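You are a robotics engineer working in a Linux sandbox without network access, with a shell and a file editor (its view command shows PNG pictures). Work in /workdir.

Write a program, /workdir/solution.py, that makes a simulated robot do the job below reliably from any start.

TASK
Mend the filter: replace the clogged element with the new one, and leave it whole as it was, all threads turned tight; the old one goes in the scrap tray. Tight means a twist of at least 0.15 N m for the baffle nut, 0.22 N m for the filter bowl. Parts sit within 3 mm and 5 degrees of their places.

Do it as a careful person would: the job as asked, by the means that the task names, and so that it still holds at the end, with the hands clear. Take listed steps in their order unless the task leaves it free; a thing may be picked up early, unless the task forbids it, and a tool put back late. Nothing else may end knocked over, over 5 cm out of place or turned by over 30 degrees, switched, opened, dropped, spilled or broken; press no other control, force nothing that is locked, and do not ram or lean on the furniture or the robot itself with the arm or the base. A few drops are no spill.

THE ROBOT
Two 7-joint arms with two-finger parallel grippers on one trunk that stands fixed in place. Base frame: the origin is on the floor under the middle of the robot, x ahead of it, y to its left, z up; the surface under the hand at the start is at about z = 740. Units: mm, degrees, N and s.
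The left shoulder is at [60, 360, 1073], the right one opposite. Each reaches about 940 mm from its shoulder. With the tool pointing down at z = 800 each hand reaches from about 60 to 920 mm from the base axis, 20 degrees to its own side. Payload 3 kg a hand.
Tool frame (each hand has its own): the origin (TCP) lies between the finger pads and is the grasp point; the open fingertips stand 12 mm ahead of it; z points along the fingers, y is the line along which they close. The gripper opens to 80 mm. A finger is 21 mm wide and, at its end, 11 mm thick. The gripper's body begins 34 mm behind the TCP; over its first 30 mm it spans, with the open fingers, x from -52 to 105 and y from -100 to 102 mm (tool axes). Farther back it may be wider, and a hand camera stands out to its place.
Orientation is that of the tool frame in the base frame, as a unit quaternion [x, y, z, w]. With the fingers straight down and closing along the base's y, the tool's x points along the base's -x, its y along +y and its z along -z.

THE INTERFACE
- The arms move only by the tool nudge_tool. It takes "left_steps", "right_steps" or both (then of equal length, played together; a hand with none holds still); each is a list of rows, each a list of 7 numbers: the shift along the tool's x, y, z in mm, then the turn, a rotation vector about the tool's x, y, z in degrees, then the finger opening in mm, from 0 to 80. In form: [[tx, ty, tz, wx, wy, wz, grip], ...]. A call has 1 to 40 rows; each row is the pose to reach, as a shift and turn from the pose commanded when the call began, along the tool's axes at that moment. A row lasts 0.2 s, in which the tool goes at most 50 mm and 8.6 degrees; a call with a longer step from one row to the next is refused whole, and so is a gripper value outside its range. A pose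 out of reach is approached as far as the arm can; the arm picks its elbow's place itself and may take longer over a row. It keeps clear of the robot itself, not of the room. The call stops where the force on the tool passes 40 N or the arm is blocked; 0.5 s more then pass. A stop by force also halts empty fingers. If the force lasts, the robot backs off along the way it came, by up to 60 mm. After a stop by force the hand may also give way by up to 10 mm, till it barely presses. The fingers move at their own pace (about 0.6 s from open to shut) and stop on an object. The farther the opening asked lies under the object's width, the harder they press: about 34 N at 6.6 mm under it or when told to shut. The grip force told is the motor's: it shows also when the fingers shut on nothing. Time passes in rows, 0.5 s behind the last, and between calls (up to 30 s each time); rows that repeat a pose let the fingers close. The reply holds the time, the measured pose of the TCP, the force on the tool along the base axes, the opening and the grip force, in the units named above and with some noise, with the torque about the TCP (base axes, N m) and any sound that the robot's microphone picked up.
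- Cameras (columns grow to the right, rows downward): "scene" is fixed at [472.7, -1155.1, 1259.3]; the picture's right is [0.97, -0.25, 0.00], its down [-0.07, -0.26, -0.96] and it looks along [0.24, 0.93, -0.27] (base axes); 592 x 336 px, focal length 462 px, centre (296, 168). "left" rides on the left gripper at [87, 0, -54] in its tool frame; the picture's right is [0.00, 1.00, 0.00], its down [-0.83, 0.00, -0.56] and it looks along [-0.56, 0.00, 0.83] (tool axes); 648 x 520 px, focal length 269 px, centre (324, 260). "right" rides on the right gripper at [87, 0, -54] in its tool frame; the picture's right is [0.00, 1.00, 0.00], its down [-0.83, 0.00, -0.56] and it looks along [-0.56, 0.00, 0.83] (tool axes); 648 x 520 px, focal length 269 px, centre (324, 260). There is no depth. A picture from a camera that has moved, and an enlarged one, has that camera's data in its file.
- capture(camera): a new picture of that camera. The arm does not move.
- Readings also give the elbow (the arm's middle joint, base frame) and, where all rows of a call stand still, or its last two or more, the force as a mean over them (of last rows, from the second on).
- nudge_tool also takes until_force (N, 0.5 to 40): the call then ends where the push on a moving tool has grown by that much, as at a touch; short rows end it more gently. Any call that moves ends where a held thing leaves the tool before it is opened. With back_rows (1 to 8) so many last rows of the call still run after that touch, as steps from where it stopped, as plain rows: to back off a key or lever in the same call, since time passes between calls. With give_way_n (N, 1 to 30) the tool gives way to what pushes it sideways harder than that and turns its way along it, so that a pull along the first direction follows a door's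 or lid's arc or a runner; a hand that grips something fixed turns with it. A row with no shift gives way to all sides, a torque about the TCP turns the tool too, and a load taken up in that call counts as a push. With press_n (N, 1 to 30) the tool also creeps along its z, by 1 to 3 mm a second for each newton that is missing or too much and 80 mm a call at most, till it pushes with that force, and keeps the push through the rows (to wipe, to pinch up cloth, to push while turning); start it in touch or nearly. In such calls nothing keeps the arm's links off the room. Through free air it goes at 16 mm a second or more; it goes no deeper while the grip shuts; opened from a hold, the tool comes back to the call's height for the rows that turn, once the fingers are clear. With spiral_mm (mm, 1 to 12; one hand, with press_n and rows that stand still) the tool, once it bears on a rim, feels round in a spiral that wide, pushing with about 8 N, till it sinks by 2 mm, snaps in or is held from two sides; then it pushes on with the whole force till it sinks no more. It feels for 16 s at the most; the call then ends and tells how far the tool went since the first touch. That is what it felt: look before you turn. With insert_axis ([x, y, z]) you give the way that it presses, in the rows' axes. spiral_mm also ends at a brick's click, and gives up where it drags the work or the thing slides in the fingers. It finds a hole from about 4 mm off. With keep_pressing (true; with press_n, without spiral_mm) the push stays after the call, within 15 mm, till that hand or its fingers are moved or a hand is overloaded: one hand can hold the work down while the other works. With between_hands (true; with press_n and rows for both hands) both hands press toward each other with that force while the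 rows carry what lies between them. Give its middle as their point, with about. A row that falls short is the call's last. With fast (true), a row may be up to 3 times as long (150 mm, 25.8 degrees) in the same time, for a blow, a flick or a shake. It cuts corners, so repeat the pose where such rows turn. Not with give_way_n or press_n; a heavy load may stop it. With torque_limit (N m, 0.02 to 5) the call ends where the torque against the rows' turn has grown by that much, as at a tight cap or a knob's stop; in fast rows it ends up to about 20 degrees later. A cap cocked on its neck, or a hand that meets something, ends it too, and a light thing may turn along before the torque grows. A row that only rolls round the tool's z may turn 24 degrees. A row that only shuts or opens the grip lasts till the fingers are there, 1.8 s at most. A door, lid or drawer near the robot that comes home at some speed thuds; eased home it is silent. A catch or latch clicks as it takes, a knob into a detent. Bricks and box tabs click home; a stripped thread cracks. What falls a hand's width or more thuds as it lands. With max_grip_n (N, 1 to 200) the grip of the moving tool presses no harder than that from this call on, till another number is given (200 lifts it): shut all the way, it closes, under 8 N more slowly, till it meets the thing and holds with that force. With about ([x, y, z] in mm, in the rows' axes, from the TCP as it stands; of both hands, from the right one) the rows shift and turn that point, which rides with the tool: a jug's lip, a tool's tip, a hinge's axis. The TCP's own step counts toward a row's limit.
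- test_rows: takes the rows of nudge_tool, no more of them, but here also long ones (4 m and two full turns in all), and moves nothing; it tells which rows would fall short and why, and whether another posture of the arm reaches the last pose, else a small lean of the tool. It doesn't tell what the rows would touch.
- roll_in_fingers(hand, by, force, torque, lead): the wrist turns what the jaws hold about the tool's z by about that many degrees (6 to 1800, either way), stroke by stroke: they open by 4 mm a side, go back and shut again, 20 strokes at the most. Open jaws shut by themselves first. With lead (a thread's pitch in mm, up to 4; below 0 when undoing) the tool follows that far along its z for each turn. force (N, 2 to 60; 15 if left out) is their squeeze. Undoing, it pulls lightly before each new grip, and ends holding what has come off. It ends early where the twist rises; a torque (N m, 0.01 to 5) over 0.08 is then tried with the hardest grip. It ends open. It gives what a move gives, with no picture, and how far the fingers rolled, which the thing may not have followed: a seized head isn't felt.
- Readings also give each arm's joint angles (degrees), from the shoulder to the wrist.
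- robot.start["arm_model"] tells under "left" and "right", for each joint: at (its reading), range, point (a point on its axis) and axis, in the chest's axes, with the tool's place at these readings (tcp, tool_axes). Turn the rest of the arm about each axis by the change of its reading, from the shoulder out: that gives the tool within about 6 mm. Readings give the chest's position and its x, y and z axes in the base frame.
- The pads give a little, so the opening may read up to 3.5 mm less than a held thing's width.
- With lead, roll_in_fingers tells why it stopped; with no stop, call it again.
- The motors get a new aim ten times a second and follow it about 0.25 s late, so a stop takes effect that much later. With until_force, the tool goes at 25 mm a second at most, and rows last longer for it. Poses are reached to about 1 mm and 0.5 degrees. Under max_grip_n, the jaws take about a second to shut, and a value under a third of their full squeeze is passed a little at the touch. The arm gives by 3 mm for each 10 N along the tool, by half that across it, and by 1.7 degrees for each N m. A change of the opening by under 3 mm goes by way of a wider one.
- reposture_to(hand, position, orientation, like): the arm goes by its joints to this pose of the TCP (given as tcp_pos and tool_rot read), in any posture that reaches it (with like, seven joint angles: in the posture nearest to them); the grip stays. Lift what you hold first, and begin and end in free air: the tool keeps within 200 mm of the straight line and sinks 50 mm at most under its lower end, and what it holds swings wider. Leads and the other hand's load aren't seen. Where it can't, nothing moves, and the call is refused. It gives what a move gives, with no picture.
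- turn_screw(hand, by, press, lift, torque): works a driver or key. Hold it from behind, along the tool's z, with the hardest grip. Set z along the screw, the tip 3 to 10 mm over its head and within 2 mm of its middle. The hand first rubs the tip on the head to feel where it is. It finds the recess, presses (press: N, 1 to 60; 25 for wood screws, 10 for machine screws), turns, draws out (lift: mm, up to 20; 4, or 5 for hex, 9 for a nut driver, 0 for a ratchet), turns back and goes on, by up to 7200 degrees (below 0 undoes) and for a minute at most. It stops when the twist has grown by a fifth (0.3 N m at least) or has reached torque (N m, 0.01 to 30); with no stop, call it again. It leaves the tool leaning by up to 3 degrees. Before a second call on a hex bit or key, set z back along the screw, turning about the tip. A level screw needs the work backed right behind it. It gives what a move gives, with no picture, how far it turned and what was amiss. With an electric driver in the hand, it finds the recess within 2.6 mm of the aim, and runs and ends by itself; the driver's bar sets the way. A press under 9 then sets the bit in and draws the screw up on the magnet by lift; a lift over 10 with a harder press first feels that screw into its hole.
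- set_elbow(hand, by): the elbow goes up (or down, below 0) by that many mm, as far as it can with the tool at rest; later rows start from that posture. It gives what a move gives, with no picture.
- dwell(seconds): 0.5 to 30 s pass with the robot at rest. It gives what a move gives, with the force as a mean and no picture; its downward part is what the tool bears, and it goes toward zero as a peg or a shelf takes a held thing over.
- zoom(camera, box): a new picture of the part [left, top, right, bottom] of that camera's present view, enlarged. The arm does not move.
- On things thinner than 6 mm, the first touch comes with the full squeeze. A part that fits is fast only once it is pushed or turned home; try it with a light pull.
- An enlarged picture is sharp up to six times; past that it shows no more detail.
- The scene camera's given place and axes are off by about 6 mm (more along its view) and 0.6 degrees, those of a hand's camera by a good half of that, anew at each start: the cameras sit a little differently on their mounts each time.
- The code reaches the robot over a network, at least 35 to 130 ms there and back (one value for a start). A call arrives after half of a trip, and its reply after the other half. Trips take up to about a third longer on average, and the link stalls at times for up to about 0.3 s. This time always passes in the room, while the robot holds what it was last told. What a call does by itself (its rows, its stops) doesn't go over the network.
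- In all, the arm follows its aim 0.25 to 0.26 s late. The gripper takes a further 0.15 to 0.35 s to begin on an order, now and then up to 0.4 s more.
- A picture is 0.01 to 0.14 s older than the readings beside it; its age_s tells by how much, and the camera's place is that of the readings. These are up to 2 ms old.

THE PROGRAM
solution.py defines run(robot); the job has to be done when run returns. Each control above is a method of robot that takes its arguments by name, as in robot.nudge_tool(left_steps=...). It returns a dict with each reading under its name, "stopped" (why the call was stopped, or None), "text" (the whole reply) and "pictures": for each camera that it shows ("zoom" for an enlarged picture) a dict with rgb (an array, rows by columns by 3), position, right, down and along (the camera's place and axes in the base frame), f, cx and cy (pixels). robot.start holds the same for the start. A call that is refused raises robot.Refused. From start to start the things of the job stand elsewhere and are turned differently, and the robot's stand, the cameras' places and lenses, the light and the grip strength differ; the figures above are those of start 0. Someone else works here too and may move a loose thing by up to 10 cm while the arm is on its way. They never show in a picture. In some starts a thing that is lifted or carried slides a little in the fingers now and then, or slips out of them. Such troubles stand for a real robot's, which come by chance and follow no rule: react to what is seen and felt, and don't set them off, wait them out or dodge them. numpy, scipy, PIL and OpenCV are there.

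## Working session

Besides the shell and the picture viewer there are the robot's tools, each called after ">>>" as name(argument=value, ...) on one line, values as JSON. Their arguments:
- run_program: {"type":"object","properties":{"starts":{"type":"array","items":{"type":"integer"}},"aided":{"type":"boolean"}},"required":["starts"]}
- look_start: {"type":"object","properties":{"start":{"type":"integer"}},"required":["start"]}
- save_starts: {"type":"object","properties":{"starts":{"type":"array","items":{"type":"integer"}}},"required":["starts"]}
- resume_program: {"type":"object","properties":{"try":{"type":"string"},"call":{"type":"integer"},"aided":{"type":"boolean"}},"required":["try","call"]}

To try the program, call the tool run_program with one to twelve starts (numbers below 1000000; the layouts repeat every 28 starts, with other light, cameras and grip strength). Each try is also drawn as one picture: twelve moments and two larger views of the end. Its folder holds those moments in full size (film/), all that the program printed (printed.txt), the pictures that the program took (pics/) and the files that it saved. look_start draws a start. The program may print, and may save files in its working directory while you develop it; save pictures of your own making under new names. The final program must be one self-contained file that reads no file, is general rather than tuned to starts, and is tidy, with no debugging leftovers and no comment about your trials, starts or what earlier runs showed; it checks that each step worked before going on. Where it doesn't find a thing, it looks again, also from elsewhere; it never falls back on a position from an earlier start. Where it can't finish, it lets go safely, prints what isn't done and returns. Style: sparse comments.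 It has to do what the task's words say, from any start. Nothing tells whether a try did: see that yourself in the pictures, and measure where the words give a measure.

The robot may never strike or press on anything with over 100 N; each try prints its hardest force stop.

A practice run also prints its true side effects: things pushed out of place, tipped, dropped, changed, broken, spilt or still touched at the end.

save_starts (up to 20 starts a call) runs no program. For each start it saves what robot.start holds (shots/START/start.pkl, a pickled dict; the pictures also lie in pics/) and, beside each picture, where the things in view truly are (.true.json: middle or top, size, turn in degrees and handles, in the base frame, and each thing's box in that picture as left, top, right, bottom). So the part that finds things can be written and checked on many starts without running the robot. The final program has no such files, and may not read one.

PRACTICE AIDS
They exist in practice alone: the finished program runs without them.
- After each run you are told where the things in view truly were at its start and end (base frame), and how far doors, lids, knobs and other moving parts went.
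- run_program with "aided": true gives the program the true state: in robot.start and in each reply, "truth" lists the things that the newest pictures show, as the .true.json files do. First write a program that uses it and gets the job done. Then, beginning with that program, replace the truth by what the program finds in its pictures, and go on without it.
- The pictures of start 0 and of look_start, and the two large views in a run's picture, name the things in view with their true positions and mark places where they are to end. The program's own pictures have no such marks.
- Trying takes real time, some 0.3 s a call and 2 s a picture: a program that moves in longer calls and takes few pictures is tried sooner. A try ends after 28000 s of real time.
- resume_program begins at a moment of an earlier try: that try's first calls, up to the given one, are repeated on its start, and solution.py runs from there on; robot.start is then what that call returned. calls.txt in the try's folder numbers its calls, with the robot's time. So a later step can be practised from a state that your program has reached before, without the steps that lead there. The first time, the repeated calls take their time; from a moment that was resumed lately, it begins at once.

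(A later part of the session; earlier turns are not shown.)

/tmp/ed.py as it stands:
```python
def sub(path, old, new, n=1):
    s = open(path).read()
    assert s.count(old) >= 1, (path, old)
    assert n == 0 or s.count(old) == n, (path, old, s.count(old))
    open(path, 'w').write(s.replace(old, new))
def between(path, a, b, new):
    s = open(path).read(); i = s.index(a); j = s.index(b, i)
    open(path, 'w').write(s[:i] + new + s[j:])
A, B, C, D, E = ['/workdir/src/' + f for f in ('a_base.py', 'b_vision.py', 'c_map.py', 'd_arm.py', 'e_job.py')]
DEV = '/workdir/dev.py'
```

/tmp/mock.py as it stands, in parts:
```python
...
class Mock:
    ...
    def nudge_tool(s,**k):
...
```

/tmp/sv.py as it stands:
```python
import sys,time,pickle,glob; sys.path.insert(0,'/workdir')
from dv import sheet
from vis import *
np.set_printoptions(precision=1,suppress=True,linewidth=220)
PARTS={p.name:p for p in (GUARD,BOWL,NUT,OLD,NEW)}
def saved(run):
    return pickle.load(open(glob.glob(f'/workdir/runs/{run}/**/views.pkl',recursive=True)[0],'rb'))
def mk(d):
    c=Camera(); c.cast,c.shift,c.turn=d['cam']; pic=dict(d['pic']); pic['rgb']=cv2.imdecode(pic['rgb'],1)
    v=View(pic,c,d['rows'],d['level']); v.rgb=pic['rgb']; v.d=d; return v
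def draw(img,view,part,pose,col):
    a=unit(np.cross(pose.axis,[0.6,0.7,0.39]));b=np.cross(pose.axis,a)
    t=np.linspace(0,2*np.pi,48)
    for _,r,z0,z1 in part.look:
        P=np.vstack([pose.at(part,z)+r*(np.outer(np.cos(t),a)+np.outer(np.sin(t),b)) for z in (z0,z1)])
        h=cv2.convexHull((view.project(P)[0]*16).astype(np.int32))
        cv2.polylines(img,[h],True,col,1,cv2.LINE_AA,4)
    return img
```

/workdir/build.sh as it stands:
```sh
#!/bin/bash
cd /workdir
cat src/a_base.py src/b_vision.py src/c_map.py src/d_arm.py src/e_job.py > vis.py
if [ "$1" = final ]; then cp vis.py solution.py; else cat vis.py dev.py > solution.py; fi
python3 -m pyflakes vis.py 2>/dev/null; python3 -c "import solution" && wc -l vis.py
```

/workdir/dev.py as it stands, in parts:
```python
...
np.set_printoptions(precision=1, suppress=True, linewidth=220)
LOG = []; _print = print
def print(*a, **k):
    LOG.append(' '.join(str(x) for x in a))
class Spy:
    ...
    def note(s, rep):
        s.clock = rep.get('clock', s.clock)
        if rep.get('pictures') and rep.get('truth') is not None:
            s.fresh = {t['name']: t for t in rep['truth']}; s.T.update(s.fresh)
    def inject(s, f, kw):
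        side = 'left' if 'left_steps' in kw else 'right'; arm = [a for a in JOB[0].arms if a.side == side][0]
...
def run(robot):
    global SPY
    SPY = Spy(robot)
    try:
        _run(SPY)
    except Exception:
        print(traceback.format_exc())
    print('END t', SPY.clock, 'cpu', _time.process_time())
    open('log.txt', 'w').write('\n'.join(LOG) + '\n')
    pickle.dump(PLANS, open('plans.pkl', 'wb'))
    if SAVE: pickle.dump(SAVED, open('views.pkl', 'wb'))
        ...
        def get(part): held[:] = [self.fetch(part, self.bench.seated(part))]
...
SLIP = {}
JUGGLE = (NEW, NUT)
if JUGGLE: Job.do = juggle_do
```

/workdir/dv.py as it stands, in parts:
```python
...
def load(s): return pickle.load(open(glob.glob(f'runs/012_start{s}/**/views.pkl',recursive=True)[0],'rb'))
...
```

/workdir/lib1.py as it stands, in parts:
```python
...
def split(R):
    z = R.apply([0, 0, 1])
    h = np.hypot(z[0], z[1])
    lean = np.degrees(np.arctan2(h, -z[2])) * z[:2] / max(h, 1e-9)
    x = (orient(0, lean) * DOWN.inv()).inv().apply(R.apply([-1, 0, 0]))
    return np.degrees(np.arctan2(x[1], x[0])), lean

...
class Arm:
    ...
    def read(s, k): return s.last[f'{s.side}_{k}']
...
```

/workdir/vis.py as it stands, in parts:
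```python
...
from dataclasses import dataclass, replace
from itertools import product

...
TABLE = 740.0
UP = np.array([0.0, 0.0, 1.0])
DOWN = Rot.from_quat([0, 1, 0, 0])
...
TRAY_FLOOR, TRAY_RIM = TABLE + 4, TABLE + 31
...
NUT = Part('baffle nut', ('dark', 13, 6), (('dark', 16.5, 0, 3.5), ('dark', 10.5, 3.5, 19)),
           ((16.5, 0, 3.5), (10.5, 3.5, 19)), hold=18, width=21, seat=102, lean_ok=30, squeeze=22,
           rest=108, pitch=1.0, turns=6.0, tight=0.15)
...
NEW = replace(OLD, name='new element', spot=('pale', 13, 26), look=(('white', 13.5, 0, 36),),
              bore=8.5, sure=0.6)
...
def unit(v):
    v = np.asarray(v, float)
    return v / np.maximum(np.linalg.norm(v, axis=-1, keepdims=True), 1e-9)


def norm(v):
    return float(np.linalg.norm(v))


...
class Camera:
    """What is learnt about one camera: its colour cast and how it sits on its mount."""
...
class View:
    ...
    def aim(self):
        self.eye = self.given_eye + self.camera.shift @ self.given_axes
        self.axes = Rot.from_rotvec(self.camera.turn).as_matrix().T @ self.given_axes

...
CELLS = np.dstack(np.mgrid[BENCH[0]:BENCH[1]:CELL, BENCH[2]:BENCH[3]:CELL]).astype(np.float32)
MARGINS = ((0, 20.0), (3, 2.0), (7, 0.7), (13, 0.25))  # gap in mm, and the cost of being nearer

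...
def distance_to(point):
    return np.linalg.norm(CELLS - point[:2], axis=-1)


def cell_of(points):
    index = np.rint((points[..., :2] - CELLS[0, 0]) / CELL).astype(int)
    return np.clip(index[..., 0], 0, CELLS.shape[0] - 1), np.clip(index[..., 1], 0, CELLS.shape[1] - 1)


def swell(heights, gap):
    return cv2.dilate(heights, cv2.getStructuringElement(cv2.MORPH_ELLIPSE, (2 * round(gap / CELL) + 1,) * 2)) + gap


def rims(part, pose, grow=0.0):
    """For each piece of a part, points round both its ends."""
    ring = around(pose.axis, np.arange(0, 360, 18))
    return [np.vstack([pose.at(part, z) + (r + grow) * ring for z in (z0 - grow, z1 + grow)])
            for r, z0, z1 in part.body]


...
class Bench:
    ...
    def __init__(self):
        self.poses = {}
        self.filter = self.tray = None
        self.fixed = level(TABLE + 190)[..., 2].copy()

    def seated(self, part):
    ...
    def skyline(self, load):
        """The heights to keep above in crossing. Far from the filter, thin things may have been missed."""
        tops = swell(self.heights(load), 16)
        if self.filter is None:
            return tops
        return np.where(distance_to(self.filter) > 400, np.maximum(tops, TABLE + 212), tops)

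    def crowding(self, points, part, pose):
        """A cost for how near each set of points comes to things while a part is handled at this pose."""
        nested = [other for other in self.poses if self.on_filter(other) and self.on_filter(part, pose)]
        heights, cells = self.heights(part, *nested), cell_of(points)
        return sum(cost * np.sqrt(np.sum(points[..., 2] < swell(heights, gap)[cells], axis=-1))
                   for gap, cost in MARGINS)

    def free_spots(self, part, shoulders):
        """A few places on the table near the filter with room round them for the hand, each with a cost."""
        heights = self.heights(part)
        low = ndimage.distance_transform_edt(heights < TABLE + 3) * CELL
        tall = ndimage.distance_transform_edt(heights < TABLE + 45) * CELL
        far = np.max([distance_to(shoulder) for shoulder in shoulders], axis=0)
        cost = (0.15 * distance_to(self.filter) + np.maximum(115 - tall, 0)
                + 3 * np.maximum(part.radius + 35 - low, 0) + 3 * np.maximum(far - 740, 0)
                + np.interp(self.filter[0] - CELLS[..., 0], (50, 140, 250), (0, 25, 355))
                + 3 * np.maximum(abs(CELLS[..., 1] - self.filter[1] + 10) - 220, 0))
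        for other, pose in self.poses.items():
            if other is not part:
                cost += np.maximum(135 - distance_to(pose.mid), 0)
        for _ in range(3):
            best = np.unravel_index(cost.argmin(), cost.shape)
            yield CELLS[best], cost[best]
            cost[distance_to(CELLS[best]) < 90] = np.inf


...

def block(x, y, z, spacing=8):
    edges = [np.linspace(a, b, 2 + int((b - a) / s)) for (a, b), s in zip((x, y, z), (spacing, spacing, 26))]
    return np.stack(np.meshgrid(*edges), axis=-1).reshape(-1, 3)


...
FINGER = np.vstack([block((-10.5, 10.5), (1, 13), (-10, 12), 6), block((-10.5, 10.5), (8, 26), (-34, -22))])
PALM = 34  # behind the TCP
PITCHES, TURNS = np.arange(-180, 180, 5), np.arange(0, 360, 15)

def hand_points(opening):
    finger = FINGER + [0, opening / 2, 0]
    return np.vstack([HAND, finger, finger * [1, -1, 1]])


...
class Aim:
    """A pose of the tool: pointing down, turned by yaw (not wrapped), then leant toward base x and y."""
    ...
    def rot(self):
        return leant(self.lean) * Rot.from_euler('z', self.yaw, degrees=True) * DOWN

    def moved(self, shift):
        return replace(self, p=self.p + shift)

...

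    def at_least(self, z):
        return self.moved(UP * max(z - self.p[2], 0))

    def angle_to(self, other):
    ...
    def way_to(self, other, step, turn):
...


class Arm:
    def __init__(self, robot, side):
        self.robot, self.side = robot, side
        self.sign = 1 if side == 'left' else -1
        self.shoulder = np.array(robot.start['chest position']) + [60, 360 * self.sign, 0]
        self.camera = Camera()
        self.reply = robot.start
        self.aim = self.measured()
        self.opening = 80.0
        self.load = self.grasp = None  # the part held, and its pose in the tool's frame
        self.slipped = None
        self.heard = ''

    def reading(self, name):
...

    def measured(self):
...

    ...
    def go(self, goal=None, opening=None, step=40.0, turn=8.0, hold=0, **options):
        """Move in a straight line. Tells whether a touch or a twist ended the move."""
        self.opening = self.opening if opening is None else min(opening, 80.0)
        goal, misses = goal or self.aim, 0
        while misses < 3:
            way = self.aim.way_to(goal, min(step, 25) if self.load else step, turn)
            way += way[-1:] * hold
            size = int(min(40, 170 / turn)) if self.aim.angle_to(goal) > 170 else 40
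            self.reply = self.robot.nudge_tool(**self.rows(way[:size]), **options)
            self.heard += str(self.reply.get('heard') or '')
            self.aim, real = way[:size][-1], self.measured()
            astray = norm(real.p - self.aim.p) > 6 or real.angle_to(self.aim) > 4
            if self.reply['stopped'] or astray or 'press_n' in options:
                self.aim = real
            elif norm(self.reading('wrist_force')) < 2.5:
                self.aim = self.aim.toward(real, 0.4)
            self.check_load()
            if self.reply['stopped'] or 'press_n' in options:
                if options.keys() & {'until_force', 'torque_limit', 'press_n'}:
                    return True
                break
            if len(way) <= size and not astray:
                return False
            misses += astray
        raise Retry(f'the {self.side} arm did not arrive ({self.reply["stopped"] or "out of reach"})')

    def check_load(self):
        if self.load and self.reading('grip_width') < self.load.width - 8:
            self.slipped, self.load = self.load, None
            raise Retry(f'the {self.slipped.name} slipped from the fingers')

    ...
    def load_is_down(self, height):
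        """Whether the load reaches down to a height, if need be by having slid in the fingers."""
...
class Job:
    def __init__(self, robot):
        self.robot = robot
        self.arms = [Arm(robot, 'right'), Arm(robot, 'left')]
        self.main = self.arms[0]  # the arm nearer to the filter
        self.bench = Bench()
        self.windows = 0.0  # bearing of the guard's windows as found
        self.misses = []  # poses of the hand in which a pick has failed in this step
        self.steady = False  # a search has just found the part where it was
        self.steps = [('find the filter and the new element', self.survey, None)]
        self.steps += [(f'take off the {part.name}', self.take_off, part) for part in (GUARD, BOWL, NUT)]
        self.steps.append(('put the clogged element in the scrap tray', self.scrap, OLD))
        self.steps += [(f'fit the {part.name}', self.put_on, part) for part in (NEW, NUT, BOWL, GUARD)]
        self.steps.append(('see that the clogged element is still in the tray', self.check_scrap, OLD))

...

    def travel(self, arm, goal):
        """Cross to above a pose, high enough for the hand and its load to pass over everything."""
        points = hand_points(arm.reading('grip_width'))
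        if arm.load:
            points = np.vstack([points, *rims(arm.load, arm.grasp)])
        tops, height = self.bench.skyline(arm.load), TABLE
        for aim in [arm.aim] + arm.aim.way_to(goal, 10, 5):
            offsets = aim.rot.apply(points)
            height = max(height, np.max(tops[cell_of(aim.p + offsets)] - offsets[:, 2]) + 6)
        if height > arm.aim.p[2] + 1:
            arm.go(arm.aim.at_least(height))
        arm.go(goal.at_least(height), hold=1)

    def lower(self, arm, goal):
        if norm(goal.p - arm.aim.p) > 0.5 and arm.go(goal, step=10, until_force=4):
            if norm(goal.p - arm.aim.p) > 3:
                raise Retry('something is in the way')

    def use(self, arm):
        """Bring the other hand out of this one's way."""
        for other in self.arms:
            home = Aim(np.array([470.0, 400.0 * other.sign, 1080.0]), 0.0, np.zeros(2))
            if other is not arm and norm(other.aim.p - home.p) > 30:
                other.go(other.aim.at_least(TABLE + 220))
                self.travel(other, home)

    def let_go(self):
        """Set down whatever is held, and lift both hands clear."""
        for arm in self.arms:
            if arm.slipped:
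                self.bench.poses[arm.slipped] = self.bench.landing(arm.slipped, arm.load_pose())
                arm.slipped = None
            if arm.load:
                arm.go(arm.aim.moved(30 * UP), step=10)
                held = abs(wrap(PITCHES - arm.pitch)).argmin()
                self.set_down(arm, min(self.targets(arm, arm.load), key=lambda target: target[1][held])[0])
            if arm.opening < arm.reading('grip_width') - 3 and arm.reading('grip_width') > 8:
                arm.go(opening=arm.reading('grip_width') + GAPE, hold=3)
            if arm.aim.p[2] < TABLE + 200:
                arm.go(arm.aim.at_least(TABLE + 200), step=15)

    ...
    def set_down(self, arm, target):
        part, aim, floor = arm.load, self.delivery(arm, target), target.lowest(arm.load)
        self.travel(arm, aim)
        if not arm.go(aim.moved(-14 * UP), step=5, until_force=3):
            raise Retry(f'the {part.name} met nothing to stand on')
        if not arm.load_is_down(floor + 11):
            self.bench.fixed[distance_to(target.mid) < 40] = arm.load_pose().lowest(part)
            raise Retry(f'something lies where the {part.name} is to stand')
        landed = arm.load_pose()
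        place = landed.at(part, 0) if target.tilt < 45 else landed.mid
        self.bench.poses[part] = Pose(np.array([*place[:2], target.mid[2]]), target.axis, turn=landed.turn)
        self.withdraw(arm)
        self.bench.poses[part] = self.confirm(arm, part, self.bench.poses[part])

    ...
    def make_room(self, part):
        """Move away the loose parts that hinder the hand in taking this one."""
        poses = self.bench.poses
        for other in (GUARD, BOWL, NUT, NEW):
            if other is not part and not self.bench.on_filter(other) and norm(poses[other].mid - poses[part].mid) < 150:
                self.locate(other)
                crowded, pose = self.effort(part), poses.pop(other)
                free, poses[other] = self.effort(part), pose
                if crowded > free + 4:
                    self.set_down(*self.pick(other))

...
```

View /tmp/o.png

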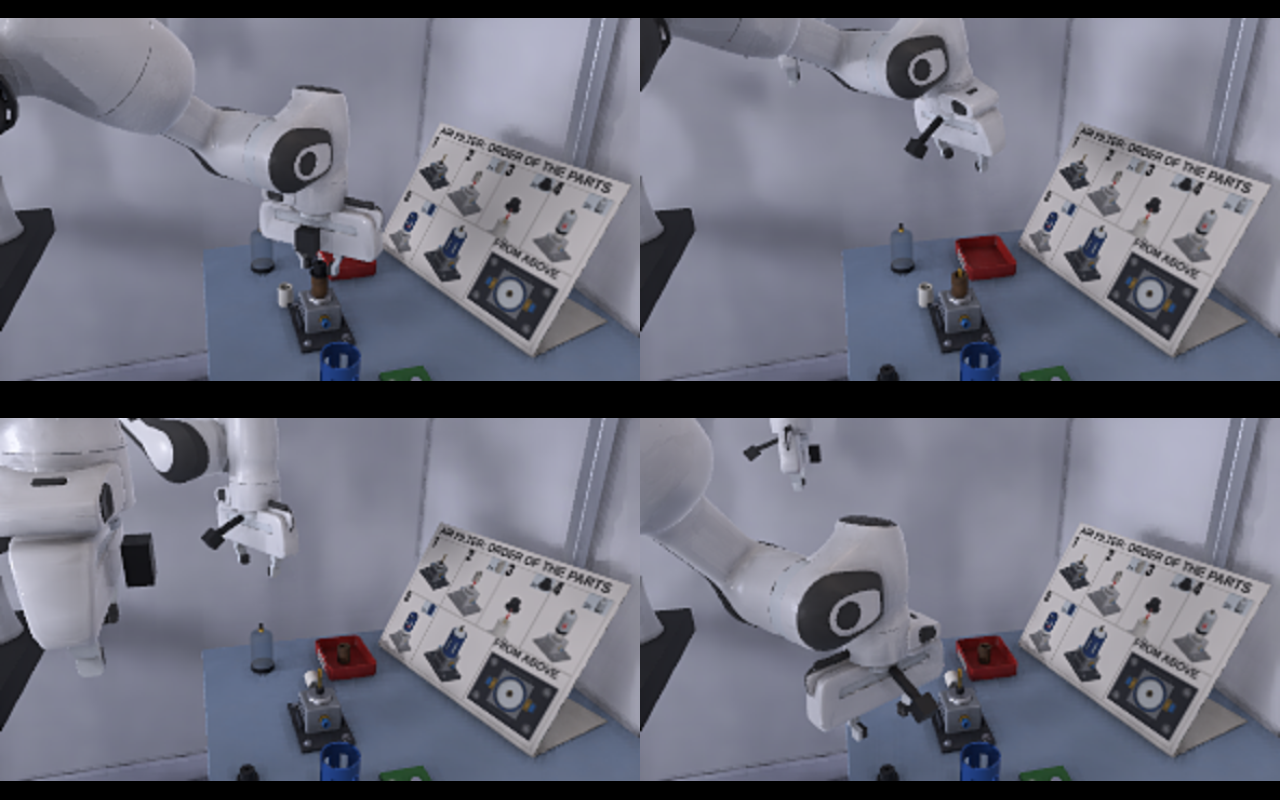

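```bash
cd /workdir && grep -E " (58[0-9]|6[012][0-9])\.[0-9] s" runs/030_start20/calls.txt | tr '\n' ';' | cut -c1-900; cat > solution.py <<'EOF'
import numpy as np, cv2
def run(robot):
    s = robot.start
    for k in s:
        if k.startswith(('left_', 'right_el', 'right_j', 'chest')): print(k, s[k])
    r = robot.capture(camera='scene'); p = r['pictures']['scene']
    r2 = robot.capture(camera='right')
    print(p['position'], p['along'])
    cv2.imwrite('v.png', np.hstack([cv2.resize(p['rgb'], (916, 520)), r2['pictures']['right']['rgb']])[..., ::-1])
EOF
```

```text
169 580.0 s nudge_tool;170 580.1 s capture;171 580.2 s zoom;172 583.6 s nudge_tool;173 583.7 s capture;174 583.8 s zoom;175 587.2 s nudge_tool;176 587.2 s capture;177 587.3 s zoom;178 603.4 s test_rows;179 607.4 s nudge_tool;180 610.4 s nudge_tool;181 610.4 s capture;182 610.5 s zoom;183 611.6 s nudge_tool;184 614.0 s nudge_tool;185 617.0 s nudge_tool;186 617.8 s nudge_tool;187 618.6 s nudge_tool;188 622.1 s nudge_tool;189 622.9 s nudge_tool;190 624.7 s nudge_tool;191 625.4 s nudge_tool;192 627.2 s nudge_tool;193 628.0 s nudge_tool;194 629.4 s nudge_tool;
```

>>> resume_program(try="030_start20", call=190)

```text
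start 20: the program ran to its end; ended at 618 s after 2 calls; force stops 0; side effects: none; picture: runs/031_start20/film.png
truly, at the start (base frame, mm): new element middle [685.0, -62.0, 758.0], turned -23.0 degrees; baffle nut middle [730.0, -140.0, 852.0], turned -90.0 degrees; filter bowl middle [730.0, -140.0, 847.0], turned -90.0 degrees; bowl guard middle [730.0, -140.0, 834.0], turned -90.0 degrees; clogged element middle [730.0, -140.0, 824.0], turned -90.0 degrees; flt scrap top [830.0, 50.0, 744.0], turned -90.0 degrees; front cap middle [689.0, -535.0, 766.0], turned -90.0 degrees; black barrel middle [802.0, -523.0, 809.0], turned 0.0 degrees; spares block middle [820.0, -320.0, 751.0], turned -90.0 degrees
truly, at the end (base frame, mm): new element middle [745.0, -59.0, 758.0], turned -22.0 degrees; baffle nut middle [598.0, -241.0, 749.0], turned -126.0 degrees; filter bowl middle [660.0, 69.0, 791.0], turned -54.0 degrees; bowl guard middle [719.0, -306.0, 778.0], turned -89.0 degrees; clogged element middle [829.0, 54.0, 762.0], turned -103.0 degrees; flt scrap top [830.0, 49.0, 744.0], turned -90.0 degrees; front cap middle [689.0, -535.0, 766.0], turned -90.0 degrees; buffer ring middle [695.0, -605.0, 766.0], turned 0.0 degrees; black barrel middle [802.0, -523.0, 809.0], turned 0.0 degrees
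left_tcp_pos [525.9, 300.0, 1058.1]
left_tool_rot [0.172, 0.985, -0.01, 0.012]
left_wrist_force [0.3, 0.7, -0.5]
left_wrist_torque [-0.02, 0.01, -0.01]
left_grip_width 42.9
left_gripper_force 0.0
left_joint angles [-106.7, 28.7, 118.6, 134.2, -27.4, 61.8, 8.5]
left_elbow [95.5, 494.0, 1367.8]
right_joint angles [-25.7, -25.4, 18.7, 141.0, 8.2, 63.1, -13.5]
right_elbow [12.6, -307.2, 1391.6]
chest position [0.0, 0.3, 1073.1]
chest axes [[1.0, 0.0, -0.0001], [0.0, 1.0, -0.0001], [0.0001, 0.0001, 1.0]]
[ 567.2 -814.7 1277.8] [ 0.2168  0.8918 -0.397 ]
```

```bash
cd /workdir && ls runs/031_start20; cp runs/031_start20/v.png /tmp/o.png
```

```text
calls.txt
film
film.png
pics
printed.txt
solution.py
v.png
```

View /tmp/o.png

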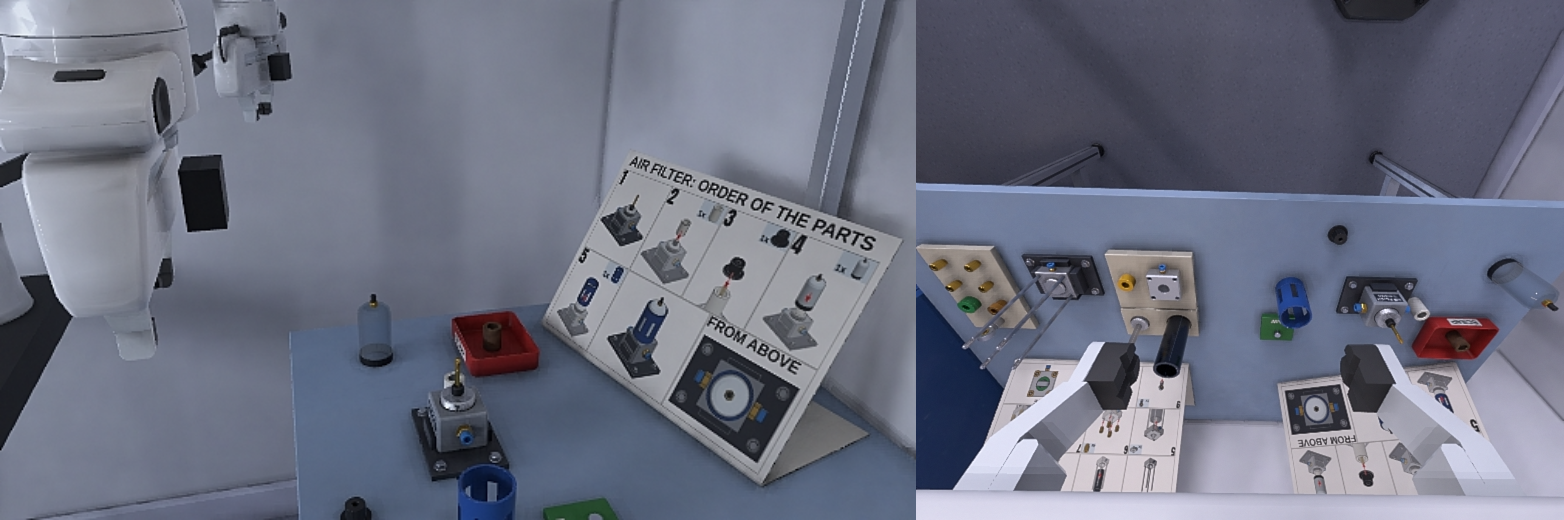

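```bash
cd /workdir && grep -lE "blocked" runs/*/log.txt runs/*/printed.txt | tr '\n' ' '; grep -h -m3 "blocked" runs/030_start0/log.txt | cut -c1-200; python3 - <<'EOF'
import json,glob,numpy as np
f=sorted(glob.glob('/workdir/runs/031_start20/pics/*right.json'))[-1]; d=json.load(open(f)); print(f,{k:d[k] for k in d if k in('position','f','cx','cy')})
def ground(u,v,z=0):
    r=np.array(d['along'])+np.array(d['right'])*(u-d['cx'])/d['f']+np.array(d['down'])*(v-d['cy'])/d['f']; p=np.array(d['position']); return (p+r*(z-p[2])/r[2]).round()
for u,v in ((1562-916,62),(1483-916,168)): print(ground(u,v))
EOF
python3 -c "
import pickle
for s in (0,20):
  d=pickle.load(open(f'/workdir/shots/{s}/start.pkl','rb')); print([j['range'] for j in d['arm_model']['left']['joints']] if 'joints' in d['arm_model']['left'] else d['arm_model']['left']); print(d['left_joint angles'], d['right_joint angles'])" | cut -c1-600
```

```text
runs/018_start14/log.txt runs/030_start20/log.txt runs/030_start3/log.txt /workdir/runs/031_start20/pics/219_right.json {'position': [387.9, -402.8, 1138.7], 'f': 269.4, 'cx': 324.0, 'cy': 260.0}
[332. 669.   0.]
[685. 590.   0.]Traceback (most recent call last):
  File "<string>", line 4, in <module>
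    d=pickle.load(open(f'/workdir/shots/{s}/start.pkl','rb')); print([j['range'] for j in d['arm_model']['left']['joints']] if 'joints' in d['arm_model']['left'] else d['arm_model']['left']); print(d['left_joint angles'], d['right_joint angles'])
                                                                                                                                           ~^^^^^^^^^^^^^
KeyError: 'arm_model'
```

```bash
cd /workdir && grep -h -B3 -A2 "arm was blocked" runs/018_start14/log.txt runs/030_start3/log.txt | cut -c1-180 | head -24; python3 - <<'EOF'
import pickle,numpy as np
d=pickle.load(open('/workdir/shots/20/start.pkl','rb')); print(list(d)); print(d['left_joint angles'],d['right_joint angles'])
EOF
cat > solution.py <<'EOF'
import numpy as np, cv2
from scipy.spatial.transform import Rotation as Rot
def run(robot):
    s = robot.start
    def show(r, n): print(n, r['left_tcp_pos'], r['left_joint angles'], r['left_elbow'], r['stopped'])
    r = robot.nudge_tool(right_steps=[[0, 0, -4 * i, -6 * i, 0, 0, 80] for i in range(1, 13)])
    r = robot.nudge_tool(right_steps=[[0, 0, 0, 0, 4 * i, 0, 80] for i in range(1, 11)])
    a = robot.capture(camera='right')['pictures']['right']['rgb']
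    show(robot.set_elbow(hand='left', by=100), 'elbow')
    b = robot.capture(camera='right')['pictures']['right']['rgb']
    cv2.imwrite('v.png', np.hstack([a, b])[..., ::-1])
    show(robot.reposture_to(hand='left', position=[470, 400, 1080], orientation=[0, 1, 0, 0], like=[5, -25, 0, 142, 0, 62, 0]), 'rep')
EOF
```

```text
  t570 LOCATED new element [895.3 -97.3 758. ] t0 s0.92 axis [  0.   0. 100.] T[895, -98, 758] t0 y-152
  t570 #166 plan new element right [895.3 -97.3 767. ] yaw 180 [45. -0.] -> [ 590. -218.  758.] spot
  t576 confirm new element [895.3 -97.3 758. ] -> [895.1 -98.2 758. ] t0 s0.96 T[895, -98, 758] t0 y-152 
   t581 r [894.6, -96.9, 765.5] w48.1 row 5: the arm was blocked (forearm on something outside) 
  t587 deliver [ 589.6 -217.8  765.7] yaw 150 [ 38.8 -22.7]
   t598 r [589.1, -218.2, 767.1] w25.1 row 27: touch 
--
  t789 LOCATED new element [ 819.5 -397.1  753.5] t90 s0.48 axis [100.   0.   0.] T[399, 10, 12] t90 y-125
  t789 #284 plan new element right [ 819.5 -392.2  758. ] yaw 90 [  0. -55.] h18 o52 -> [ 590.  -270.   753.5] LYING
  t809 confirm new element [ 819.5 -397.1  753.5] -> [ 821.9 -396.   753.5] t90 s0.47 T[399, 10, 12] t90 y-125 
   t812 r [826.4, -365.9, 783.1] w52.1 F[0, 0, 0] row 4: the arm was blocked (forearm on something outside) 
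Trouble on the way to get: something is in the way.
  t830 examine new element [ 821.9 -396.   753.5] t90 s0.48 -> [ 821.2 -396.5  753.5] t90 s0.47 T[399, 10, 12] t90 y-125
--
  t872 LOCATED new element [ 820.5 -397.1  753.5] t90 s0.45 axis [100.   1.   0.] T[399, 10, 12] t90 y-125
  t872 #324 plan new element right [ 820.5 -392.1  758. ] yaw 90 [  0.3 -55. ] h18 o52 -> [ 590.  -270.   753.5] LYING
  t894 confirm new element [ 820.5 -397.1  753.5] -> [ 820.9 -397.   753.5] t90 s0.47 T[399, 10, 12] t90 y-125 
   t897 r [826.7, -372.5, 779.0] w51.9 F[0, 0, 0] row 5: the arm was blocked (forearm on something outside) 
Trouble on the way to get: something is in the way.
  t916 examine new element [ 820.9 -397.   753.5] t90 s0.45 -> [ 821.7 -396.1  753.5] t90 s0.48 T[399, 10, 12] t90 y-125
['stopped', 'text', 'clock', 'left_tcp_pos', 'left_tool_rot', 'left_wrist_force', 'left_wrist_torque', 'left_grip_width', 'left_gripper_force', 'left_joint angles', 'left_elbow', 'right_tcp_pos', 'right_tool_rot', 'right_wrist_force', 'right_wrist_torque', 'right_grip_width', 'right_gripper_force', 'right_joint angles', 'right_elbow', 'chest position', 'chest axes', 'pictures']
[20.9, -10.4, 5.3, 123.3, 1.0, 67.1, 25.7] [-0.9, -10.7, 4.5, 125.3, 0.9, 65.4, 3.1]
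```

>>> resume_program(try="030_start20", call=190)

```text
start 20: the program ran to its end; ended at 630 s after 6 calls; force stops 0; side effects: none; picture: runs/032_start20/film.png
truly, at the start (base frame, mm): new element middle [685.0, -62.0, 758.0], turned -23.0 degrees; baffle nut middle [730.0, -140.0, 852.0], turned -90.0 degrees; filter bowl middle [730.0, -140.0, 847.0], turned -90.0 degrees; bowl guard middle [730.0, -140.0, 834.0], turned -90.0 degrees; clogged element middle [730.0, -140.0, 824.0], turned -90.0 degrees; flt scrap top [830.0, 50.0, 744.0], turned -90.0 degrees; front cap middle [689.0, -535.0, 766.0], turned -90.0 degrees; black barrel middle [802.0, -523.0, 809.0], turned 0.0 degrees; spares block middle [820.0, -320.0, 751.0], turned -90.0 degrees
truly, at the end (base frame, mm): new element middle [745.0, -59.0, 758.0], turned -22.0 degrees; baffle nut middle [598.0, -241.0, 749.0], turned -126.0 degrees; filter bowl middle [660.0, 69.0, 791.0], turned -54.0 degrees; bowl guard middle [719.0, -306.0, 778.0], turned -89.0 degrees; clogged element middle [829.0, 54.0, 762.0], turned -103.0 degrees; flt scrap top [830.0, 49.0, 744.0], turned -90.0 degrees; front cap middle [689.0, -535.0, 766.0], turned -90.0 degrees
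elbow [525.8, 299.7, 1058.2] [-134.6, 16.4, 143.3, 135.3, -10.2, 57.0, -4.6] [79.1, 414.2, 1390.8] None
rep [470.0, 400.0, 1080.6] [-0.5, -24.1, -4.6, 142.1, -2.4, 61.9, -3.7] [7.3, 365.9, 1395.2] None
```

View /workdir/runs/032_start20/v.png

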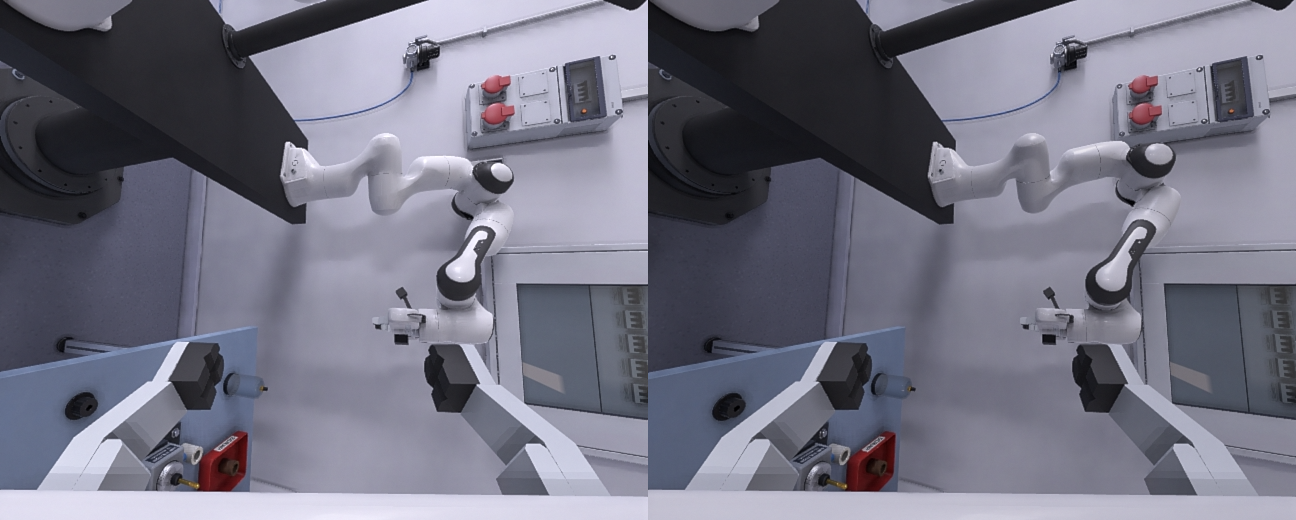

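```bash
cd /workdir && grep -A170 "DROP new" runs/030_start0/log.txt | grep -vE "examine|test:" | sed -n '28,66p' | cut -c1-175
```

```text
  t816 LOCATED bowl guard [ 800.1 -316.8  778. ] t0 s0.91 axis [  0.   0. 100.] T[800, -318, 778] t0 y-90
  t816 #329 plan bowl guard right [ 800.1 -316.8  812. ] yaw 135 [-0. -0.] h72 o79 -> [ 798. -316.  778.] spot
  t822 confirm bowl guard [ 800.1 -316.8  778. ] -> [ 799.7 -317.6  778. ] t0 s0.88 T[800, -318, 778] t0 y-90 turn 1
  t830 deliver [ 797.6 -315.6  812.3] yaw 135 [-0.  0.]
   t835 r [797.3, -315.8, 811.6] w54.8 F[0, 0, 0] row 10: touch 
  t839 confirm bowl guard [ 797.9 -316.6  778. ] -> [ 797.9 -316.3  778. ] t0 s0.82 T[798, -316, 778] t0 y-90 turn -0
  t856 LOCATED baffle nut [ 656.4 -298.   749.5] t0 s1.00 axis [  0.   0. 100.] T[654, -300, 749] t0 y-97
  t856 #409 plan new element right [ 749.4 -208.4  759.5] yaw 145 [-4.1  2.9] h18 o52 -> [ 590.  -172.   753.5] LYING
  t876 confirm new element [ 749.  -208.1  753.5] -> [ 749.5 -208.3  753.5] t90 s0.88 T[748, -207, 752] t90 y144 
  t885 deliver [ 590.3 -172.6  760.6] yaw 120 [-4.   6.9]
   t892 r [588.7, -170.9, 774.1] w35.6 F[0, 0, 0] row 16: touch 
  t892 down? False new element [ 588.4 -170.3  768. ] seen [ 585.7 -171.9  766.6] t87 s0.21 T[588, -170, 753] t90 y120
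Trouble on the way to get: something lies where the new element is to stand.
  t894 deliver [590.  -50.  760.6] yaw 180 [-2.  0.]
   t901 r [590.7, -50.3, 773.0] w35.6 F[0, 0, 0] row 8: touch 
  t901 down? False new element [590.7 -50.3 766.8] seen [590.7 -53.3 769.6] t87 s0.23 T[589, -50, 753] t90 y-180
Trouble on the way to get: something lies where the new element is to stand.
  t902 deliver [ 590.  -260.   760.6] yaw 120 [-1.   1.7]
   t909 r [590.1, -259.3, 776.5] w35.2 F[0, 0, 0] row 7: touch 
  t909 down? False new element [ 590.1 -259.3  770.3] seen [ 587.4 -260.8  765.1] t87 s0.18 T[590, -260, 753] t90 y120
Trouble on the way to get: something lies where the new element is to stand.
  t910 deliver [589.7 120.  761.5] yaw 180 [ 1. -0.]
   t914 r [589.8, -174.6, 827.1] w19.0 F[-1, 0, 0] row 5: the held thing left the tool 
Trouble on the way to get: the right arm did not arrive (stopped in row 5 (right hand): the held thing left the tool; the commanded pose is now the measured one).
Trouble on the way to get: the new element slipped from the fingers.
LOST 8 tries to get failed T[590, -260, 753] t90 y120
  t917 #438 plan baffle nut right [ 656.4 -298.   758. ] yaw 135 [0. 0.] h18 o43 -> [729.6 -89.4 851.5] goal
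  t921 confirm baffle nut [ 656.4 -298.   749.5] -> [ 653.7 -299.3  749.5] t0 s1.00 T[654, -300, 749] t0 y-97 
   t936 r [726.6, -31.2, 897.4] w35.0 F[0, 1, 0]  ['heard: thud, thud, thud']
DROP baffle nut [727. -31. 898.]
Trouble on the way to get: dropped.
  t1247 LOCATED baffle nut [715.8 -36.7 753.8] t108 s0.55 axis [ -0. -95. -31.] T[756, 456, 9] t0 y-25(old)
  t1275 LOCATED filter bowl [666.2  63.8 791. ] t0 s0.92 axis [  0.   0. 100.] T[665, 62, 791] t0 y-59
  t1302 #572 plan filter bowl right [666.2  63.8 811. ] yaw 0 [0. 0.] h71 o69 -> [652.  82. 791.] spot
  t1311 confirm filter bowl [666.2  63.8 791. ] -> [666.1  63.  791. ] t0 s0.91 T[665, 62, 791] t0 y-59 
  t1319 deliver [651.6  82.  810.8] yaw 0 [-0.  0.]
   t1323 r [652.0, 82.7, 811.2] w47.3 F[0, 0, 0] row 7: touch 
  t1328 confirm filter bowl [652.6  82.6 791. ] -> [652.9  82.9 791. ] t0 s0.95 T[652, 82, 791] t0 y-60 
  t1328 #590 plan baffle nut right [715.7 -44.8 758.2] yaw 110 [ 10.8 -30.1] h18 o59 -> [ 660.  -318.   753.8] LYING
```

```bash
cd /tmp && cat > t34.py <<'EOF'
import pickle,glob,numpy as np,collections
for f in sorted(glob.glob('/workdir/runs/0[23][0-9]_*/views.pkl')):
    run=f.split('/')[-2]; log=open(f.replace('views.pkl','log.txt')).read()
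    S=pickle.load(open(f,'rb')); last={}; out=[]
    for d in S:
        for k,t in d['truth'].items():
            if 'centre' not in t: continue
            c=np.array(t['centre'])
            if k in last:
                c0,t0,tag0,tilt0=last[k]; dist=np.linalg.norm(c-c0)
                if 25<dist<110 and abs(c[2]-c0[2])<2 and abs(t.get('tilt',0)-tilt0)<3 and t.get('tilt',0)<5 and not (d['tag'].endswith(k) and tag0.endswith(k) and d['tag'].startswith(('confirm','down')) and tag0.startswith(('confirm','down')) and d['clock']-t0<60):
                    out.append(f"{k[-7:]} {dist:.0f}mm t{t0:.0f}({tag0[-5:]})-{d['clock']:.0f}({d['tag'][:4]} {d['tag'][-5:]})")
            last[k]=(c,d['clock'],d['tag'],t.get('tilt',0))
    if out and not run.startswith('030'): print(run,'; '.join(out))
EOF
python3 t34.py | cut -c1-200
```

```text
023_start13 fle nut 69mm t573(e nut)-592(exam e nut); l guard 81mm t1249(guard)-1269(exam guard)
023_start19 led nut 47mm t792(e nut)-796(exam e nut); led nut 47mm t796(e nut)-847(exam e nut)
023_start22 fle nut 78mm t523(e nut)-536(conf e nut)
023_start8 led nut 47mm t1363( bowl)-1448(exam  bowl); led nut 47mm t1487( bowl)-1547(exam  bowl); led nut 47mm t1554( bowl)-1867(exam  bowl); led nut 47mm t1875( bowl)-1966(exam  bowl)
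025_start101 element 51mm t804(ement)-824(exam ement)
025_start2 fle nut 85mm t704(e nut)-726(exam e nut)
026_start7 element 67mm t539( tray)-554(conf ement)
026_start9 fle nut 56mm t884(e nut)-903(exam e nut)
```

```bash
cd /tmp && cat > p41.py <<'EOF'
from ed import *
between(D, 'def block', 'PALM = 34', '''def block(x, y, z, spacing, front=True):
    """Points on the sides and the front of a box in the tool's frame."""
    edges = [np.linspace(a, b, 2 + int((b - a) / spacing)) for a, b in (x, y, z)]
    points = np.stack(np.meshgrid(*edges), axis=-1).reshape(-1, 3)
    return points[np.isin(points[:, 0], x) | np.isin(points[:, 1], y) | front & (points[:, 2] == z[1])]


HAND = np.vstack([block((-31, 31), (-102, 102), (-33.5, -33), 11)[::2],
                  block((-42, 42), (-102, 102), (-92, -44), 14, front=False),
                  block((-53, -45), (-18, 18), (-85, -44), 13),
                  block((48, 103), (-14, 14), (-70, -46), 13), block((103, 112), (-14, 14), (-85, -56), 15),
                  block((-58, 58), (-58, 58), (-270, -105), 24, front=False)])
FINGER = np.vstack([block((-10.5, 10.5), (1, 13), (-10, 12), 8), block((-10.5, 10.5), (8, 26), (-34, -22), 13)])
''')
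sub(D, '''    def at_least(self, z):
        return self.moved(UP * max(z - self.p[2], 0))
''', '''    def at_height(self, z):
        return self.moved(UP * (z - self.p[2]))

    def at_least(self, z):
        return self.at_height(max(z, self.p[2]))
''')
sub(D, '''            self.check_load()
            if self.reply['stopped'] or''', '''            self.check_load()
            if 'blocked' in (self.reply['stopped'] or ''):
                self.robot.set_elbow(hand=self.side, by=100)
            if self.reply['stopped'] or''')
sub(D, '''    def check_load(self):''', '''    def park(self):
        """Draw back by the joints, which also brings a stray elbow in."""
        self.reply = self.robot.reposture_to(hand=self.side, position=self.home.tolist(),
                                             orientation=DOWN.as_quat().tolist(), like=FOLDED)
        self.aim = self.measured()

    def check_load(self):''')
sub(D, "        self.camera = Camera()\n", "        self.home = np.array([470.0, 370.0 * self.sign, 1080.0])\n        self.camera = Camera()\n")
sub(D, "PITCHES, TURNS =", "FOLDED = [0, -25, 0, 142, 0, 62, 0]  # joint angles of a parked arm\nPITCHES, TURNS =")
between(E, '    def travel(self', '    def lower(self', '''    def travel(self, arm, goal):
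        """Cross to above a pose, clear of everything. A load is carried no higher than need be."""
        points = hand_points(arm.reading('grip_width'))
        if arm.load:
            points = np.vstack([points, *rims(arm.load, arm.grasp)])
        tops, way = self.bench.skyline(arm.load), [arm.aim] + arm.aim.way_to(goal, 10, 5)
        places = np.array([aim.p * [1, 1, 0] + aim.rot.apply(points) for aim in way])
        heights = np.max(tops[cell_of(places)] - places[..., 2], axis=1) + 6
        if not arm.load:
            if heights.max() > arm.aim.p[2] + 1:
                arm.go(arm.aim.at_height(heights.max()))
            return arm.go(goal.at_least(heights.max()), hold=1)
        heights = np.maximum(heights[:-1], heights[1:])
        heights = np.minimum(np.maximum.accumulate(heights), np.maximum.accumulate(heights[::-1])[::-1])
        for _, leg in groupby(range(len(heights)), lambda i: (heights.max() - heights[i]) // 35):
            leg = list(leg)
            arm.go(way[leg[0]].at_height(heights[leg].max()))
            arm.go(way[leg[-1] + 1].at_height(heights[leg].max()), hold=1)

''')
between(E, '    def use(self', '    def let_go', '''    def use(self, arm):
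        """Bring the other hand out of this one's way."""
        for other in self.arms:
            if other is not arm and norm(other.aim.p - other.home) > 30:
                out = (other.aim.p - other.shoulder) * [1, 1, 0]
                other.go(other.aim.at_least(TABLE + 220))
                self.travel(other, Aim(other.shoulder + unit(out) * min(norm(out), 600), 0.0, np.zeros(2)))
                other.park()

''')
sub(A, 'from itertools import product', 'from itertools import groupby, product')
sub(C, '''"""For each piece of a part, points round both its ends."""''', '''"""For each piece of a part, points round its ends and its middle."""''')
sub(C, 'for z in (z0 - grow, z1 + grow)])', 'for z in np.linspace(z0 - grow, z1 + grow, 3)])')
sub(C, 'MARGINS = ((0, 20.0), (3, 2.0), (7, 0.7), (13, 0.25))', 'MARGINS = ((0, 20.0), (3, 3.0), (7, 0.8), (13, 0.25))')
between(C, '        heights, cells = self.heights(part, *nested)', '    def free_spots', '''        heights, cells, z = self.heights(part, *nested), cell_of(points), points[..., 2]
        heights[heights <= TRAY_FLOOR] = 0
        return sum(cost * (np.sqrt(np.sum(z < swell(heights, gap)[cells], axis=-1)) + 3 * (z.min(-1) < TABLE + gap / 2))
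                   for gap, cost in MARGINS)

''')
sub(C, '''                cost += np.maximum(135 - distance_to(pose.mid), 0)''', '''                cost += np.maximum((135, 230)[other is self.wanted] - distance_to(pose.mid), 0)''')
sub(C, "        self.filter = self.tray = None\n", "        self.filter = self.tray = None\n        self.wanted = None  # the part that the present step is about\n")
sub(E, "        self.misses = []\n        for count", "        self.misses, self.bench.wanted = [], part\n        for count")
sub(E, "if crowded > free + 4:", "if crowded > free + (4 if self.misses else 12):")
sub(E, "if not arm.load_is_down(floor + 11):", "if not arm.load_is_down(floor + (11 if target.tilt < 45 else 25)):")
EOF
cp -r /workdir/src /workdir/src_v3; python3 p41.py && cd /workdir && ./build.sh && python3 -c "
import vis;print(len(vis.hand_points(40)))
import numpy as np;print(vis.block((-31, 31), (-102, 102), (-33.5, -33), 11)[::2][:9])" && cd /tmp && python3 pl.py 026_start0 026_start1 026_start9 026_start16 030_start10 030_start3| cut -c1-170
```

```text
1368 vis.py
707
[[ -31.         -102.          -33.5       ]
 [ -20.66666667 -102.          -33.5       ]
 [ -10.33333333 -102.          -33.5       ]
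 [   0.         -102.          -33.5       ]
 [  10.33333333 -102.          -33.5       ]
 [  20.66666667 -102.          -33.5       ]
 [  31.         -102.          -33.5       ]
 [ -31.          -91.26315789  -33.5       ]
 [ -20.66666667  -91.26315789  -33.        ]]
026_start0
  l guard [ 760. -382.  768.] t90 az91 | up:34(take 1 r l45 h72 k0) lie:59(take 1 r l35 h72 k0) 2s [array([ 790., -254.])]
  fle nut [ 658. -274.  749.] t107 az27 | lie:95(take 11 r l12 h18 k20) up:167(take 116 r l27 h18 k0) 2s [array([ 584., -240.])]
    then  fle nut [ 584. -240.  754.] t108 az120 | up:68(take 5 r l53 h18 k0) lie:115(take 4 r l48 h18 k0) 1s [array([ 654., -298.])]
  fle nut [ 657. -276.  754.] t108 az28 | lie:93(take 10 r l7 h18 k20) up:137(take 86 r l28 h18 k0) 2s [array([ 584., -240.])]
    then  fle nut [ 584. -240.  754.] t108 az120 | up:68(take 5 r l53 h18 k0) lie:115(take 4 r l48 h18 k0) 2s [array([ 654., -298.])]
  fle nut [ 588. -246.  754.] t108 az124 | up:47(take 5 r l53 h18 k0) lie:85(take 4 r l48 h18 k0) 2s [array([ 654., -298.])]
  element [ 691. -162.  764.] t37 az-104 | goal:40(take 34 r l7 h27 k0) up:48(take 12 r l8 h27 k0) 1s [array([730., -90.])]
026_start1
  er bowl [ 743. -113.  876.] t35 az-62 | up:28(take 1 r l35 h71 k0) 1s [array([630., 112.])]
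  er bowl [705. 149. 764.] t90 az31 | up:41(take 2 l l25 h71 k0) lie:62(take 0 r l10 h8 k0) 2s [array([666.,  64.])]
  l guard [ 738. -356.  768.] t90 az59 | up:38(take 1 r l30 h72 k0) lie:59(take 0 r l25 h72 k0) 2s [array([666.,  64.])]
026_start9
  fle nut [ 609. -155.  750.] t180 az159 | lie:85(take 4 r l30 h18 k0) inv:155(take 3 r l0 h18 k0) 3s [array([ 592., -184.])]
    then  fle nut [ 592. -184.  754.] t108 az120 | up:69(take 5 r l53 h18 k0) lie:111(take 4 r l48 h18 k0) 2s [array([ 592., -184.])]
  element [ 724. -222.  754.] t90 az-39 | lie:90(take 16 r l15 h27 k40) up:133(take 87 r l20 h27 k20) 2s [array([590., -50.])]
    then  element [590. -50. 754.] t90 az180 | up:65(take 4 r l30 h27 k0) lie:106(take 4 l l35 h27 k0) 2s [array([590., -50.])]
  element [599. -47. 754.] t90 az-175 | up:46(take 5 l l50 h27 k0) lie:76(take 4 l l35 h27 k0) 2s [array([590., -50.])]
  fle nut [ 593. -186.  754.] t108 az120 | up:49(take 5 r l53 h18 k0) lie:81(take 4 r l48 h18 k0) 2s [array([ 592., -184.])]
  er bowl [ 633. -213.  764.] t90 az157 | up:33(take 3 r l50 h71 k0) lie:61(take 1 r l35 h71 k0) 2s [array([ 686., -250.])]
026_start16
  l guard [673. 135. 768.] t90 az44 | up:36(take 1 l l30 h72 k0) lie:61(take 0 l l15 h72 k0) 2s [array([688., 122.])]
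  element [ 652. -177.  754.] t90 az158 | up:40(take 6 r l50 h27 k0) lie:73(take 5 r l30 h27 k0) 2s [array([ 634., -176.])]
  er bowl [ 822. -170.  764.] t90 az14 | lie:70(take 6 r l5 h71 k0) 2s [array([ 626., -170.])]
    then  er bowl [ 626. -170.  764.] t90 az-120 | up:57(take 5 r l55 h71 k0) lie:92(take 1 r l30 h71 k0) 2s [array([ 794., -268.])]
  er bowl [ 655. -269.  764.] t90 az120 | up:37(take 3 r l45 h71 k0) lie:64(take 1 r l10 h40 k0) 2s [array([ 626., -170.])]
030_start10
  element [ 775. -261.  754.] t90 az9 | lie:80(take 6 r l5 h27 k0) up:131(take 87 r l25 h27 k40) 2s [array([590., -48.])]
    then  element [590. -48. 754.] t90 az180 | up:64(take 4 r l30 h27 k0) lie:104(take 4 l l35 h27 k0) 3s [array([ 590., -156.])]
  element [ 589. -155.  754.] t90 az120 | up:43(take 5 r l50 h27 k0) lie:73(take 5 r l50 h27 k0) 2s [array([ 590., -156.])]
  element [ 822. -446.  754.] t90 az0 | lie:336(take 268 r l50 h18 k70) up:711(take 667 r l25 h27 k40) 2s [array([ 590., -154.])]
    then  element [ 590. -154.  754.] t90 az120 | up:63(take 5 r l50 h27 k0) lie:103(take 5 r l50 h27 k0) 2s [array([ 590., -154.])]
  fle nut [ 724. -217.  754.] t108 az11 | up:93(take 45 r l28 h18 k40) lie:98(take 20 r l23 h18 k40) 2s [array([ 670., -246.])]
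  fle nut [ 594. -189.  754.] t108 az120 | up:45(take 5 r l53 h18 k0) lie:81(take 4 r l48 h18 k0) 2s [array([ 670., -246.])]
030_start3
  element [ 820. -397.  754.] t90 az-0 | lie:334(take 251 r l50 h18 k70) up:649(take 596 r l20 h27 k20) 2s [array([ 590., -270.])]
    then  element [ 590. -270.  754.] t90 az-120 | up:73(take 4 r l30 h27 k0) lie:114(take 3 r l20 h27 k0) 2s [array([ 590., -270.])]
  fle nut [ 735. -213.  754.] t108 az24 | lie:89(take 8 r l18 h18 k0) up:132(take 13 r l23 h18 k0) 1s [array([ 590., -122.])]
    then  fle nut [ 590. -122.  754.] t108 az120 | up:70(take 5 r l53 h18 k0) lie:113(take 5 r l48 h18 k0) 2s [array([ 590., -122.])]
  fle nut [ 589. -121.  754.] t108 az120 | up:49(take 5 r l53 h18 k0) lie:82(take 5 r l53 h18 k0) 2s [array([ 590., -122.])]
```

```bash
cd /workdir && python3 - <<'EOF'
import sys; sys.path.insert(0,'/tmp')
from ed import *
sub(D,"block((-31, 31), (-102, 102), (-33.5, -33), 11)[::2],","block((-31, 31), (-102, 102), (-34, -33), 11),")
sub(DEV,"        s.clock = rep.get('clock', s.clock)\n","""        s.clock = rep.get('clock', s.clock)
        if 'left_elbow' in rep:
            ELB[:] = np.maximum(ELB, [rep['left_elbow'][1], -rep['right_elbow'][1], abs(rep['left_joint angles'][2]), abs(rep['right_joint angles'][2])])
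""")
sub(DEV,"LOG = []; _print","ELB = np.zeros(4); LOG = []; _print")
sub(DEV,"'cpu', _time.process_time())","'elbows', ELB.round(), 'cpu', _time.process_time())")
sub(DEV,"JUGGLE = (NEW, NUT)","JUGGLE = ()")
EOF
./build.sh
```

```text
1368 vis.py
```

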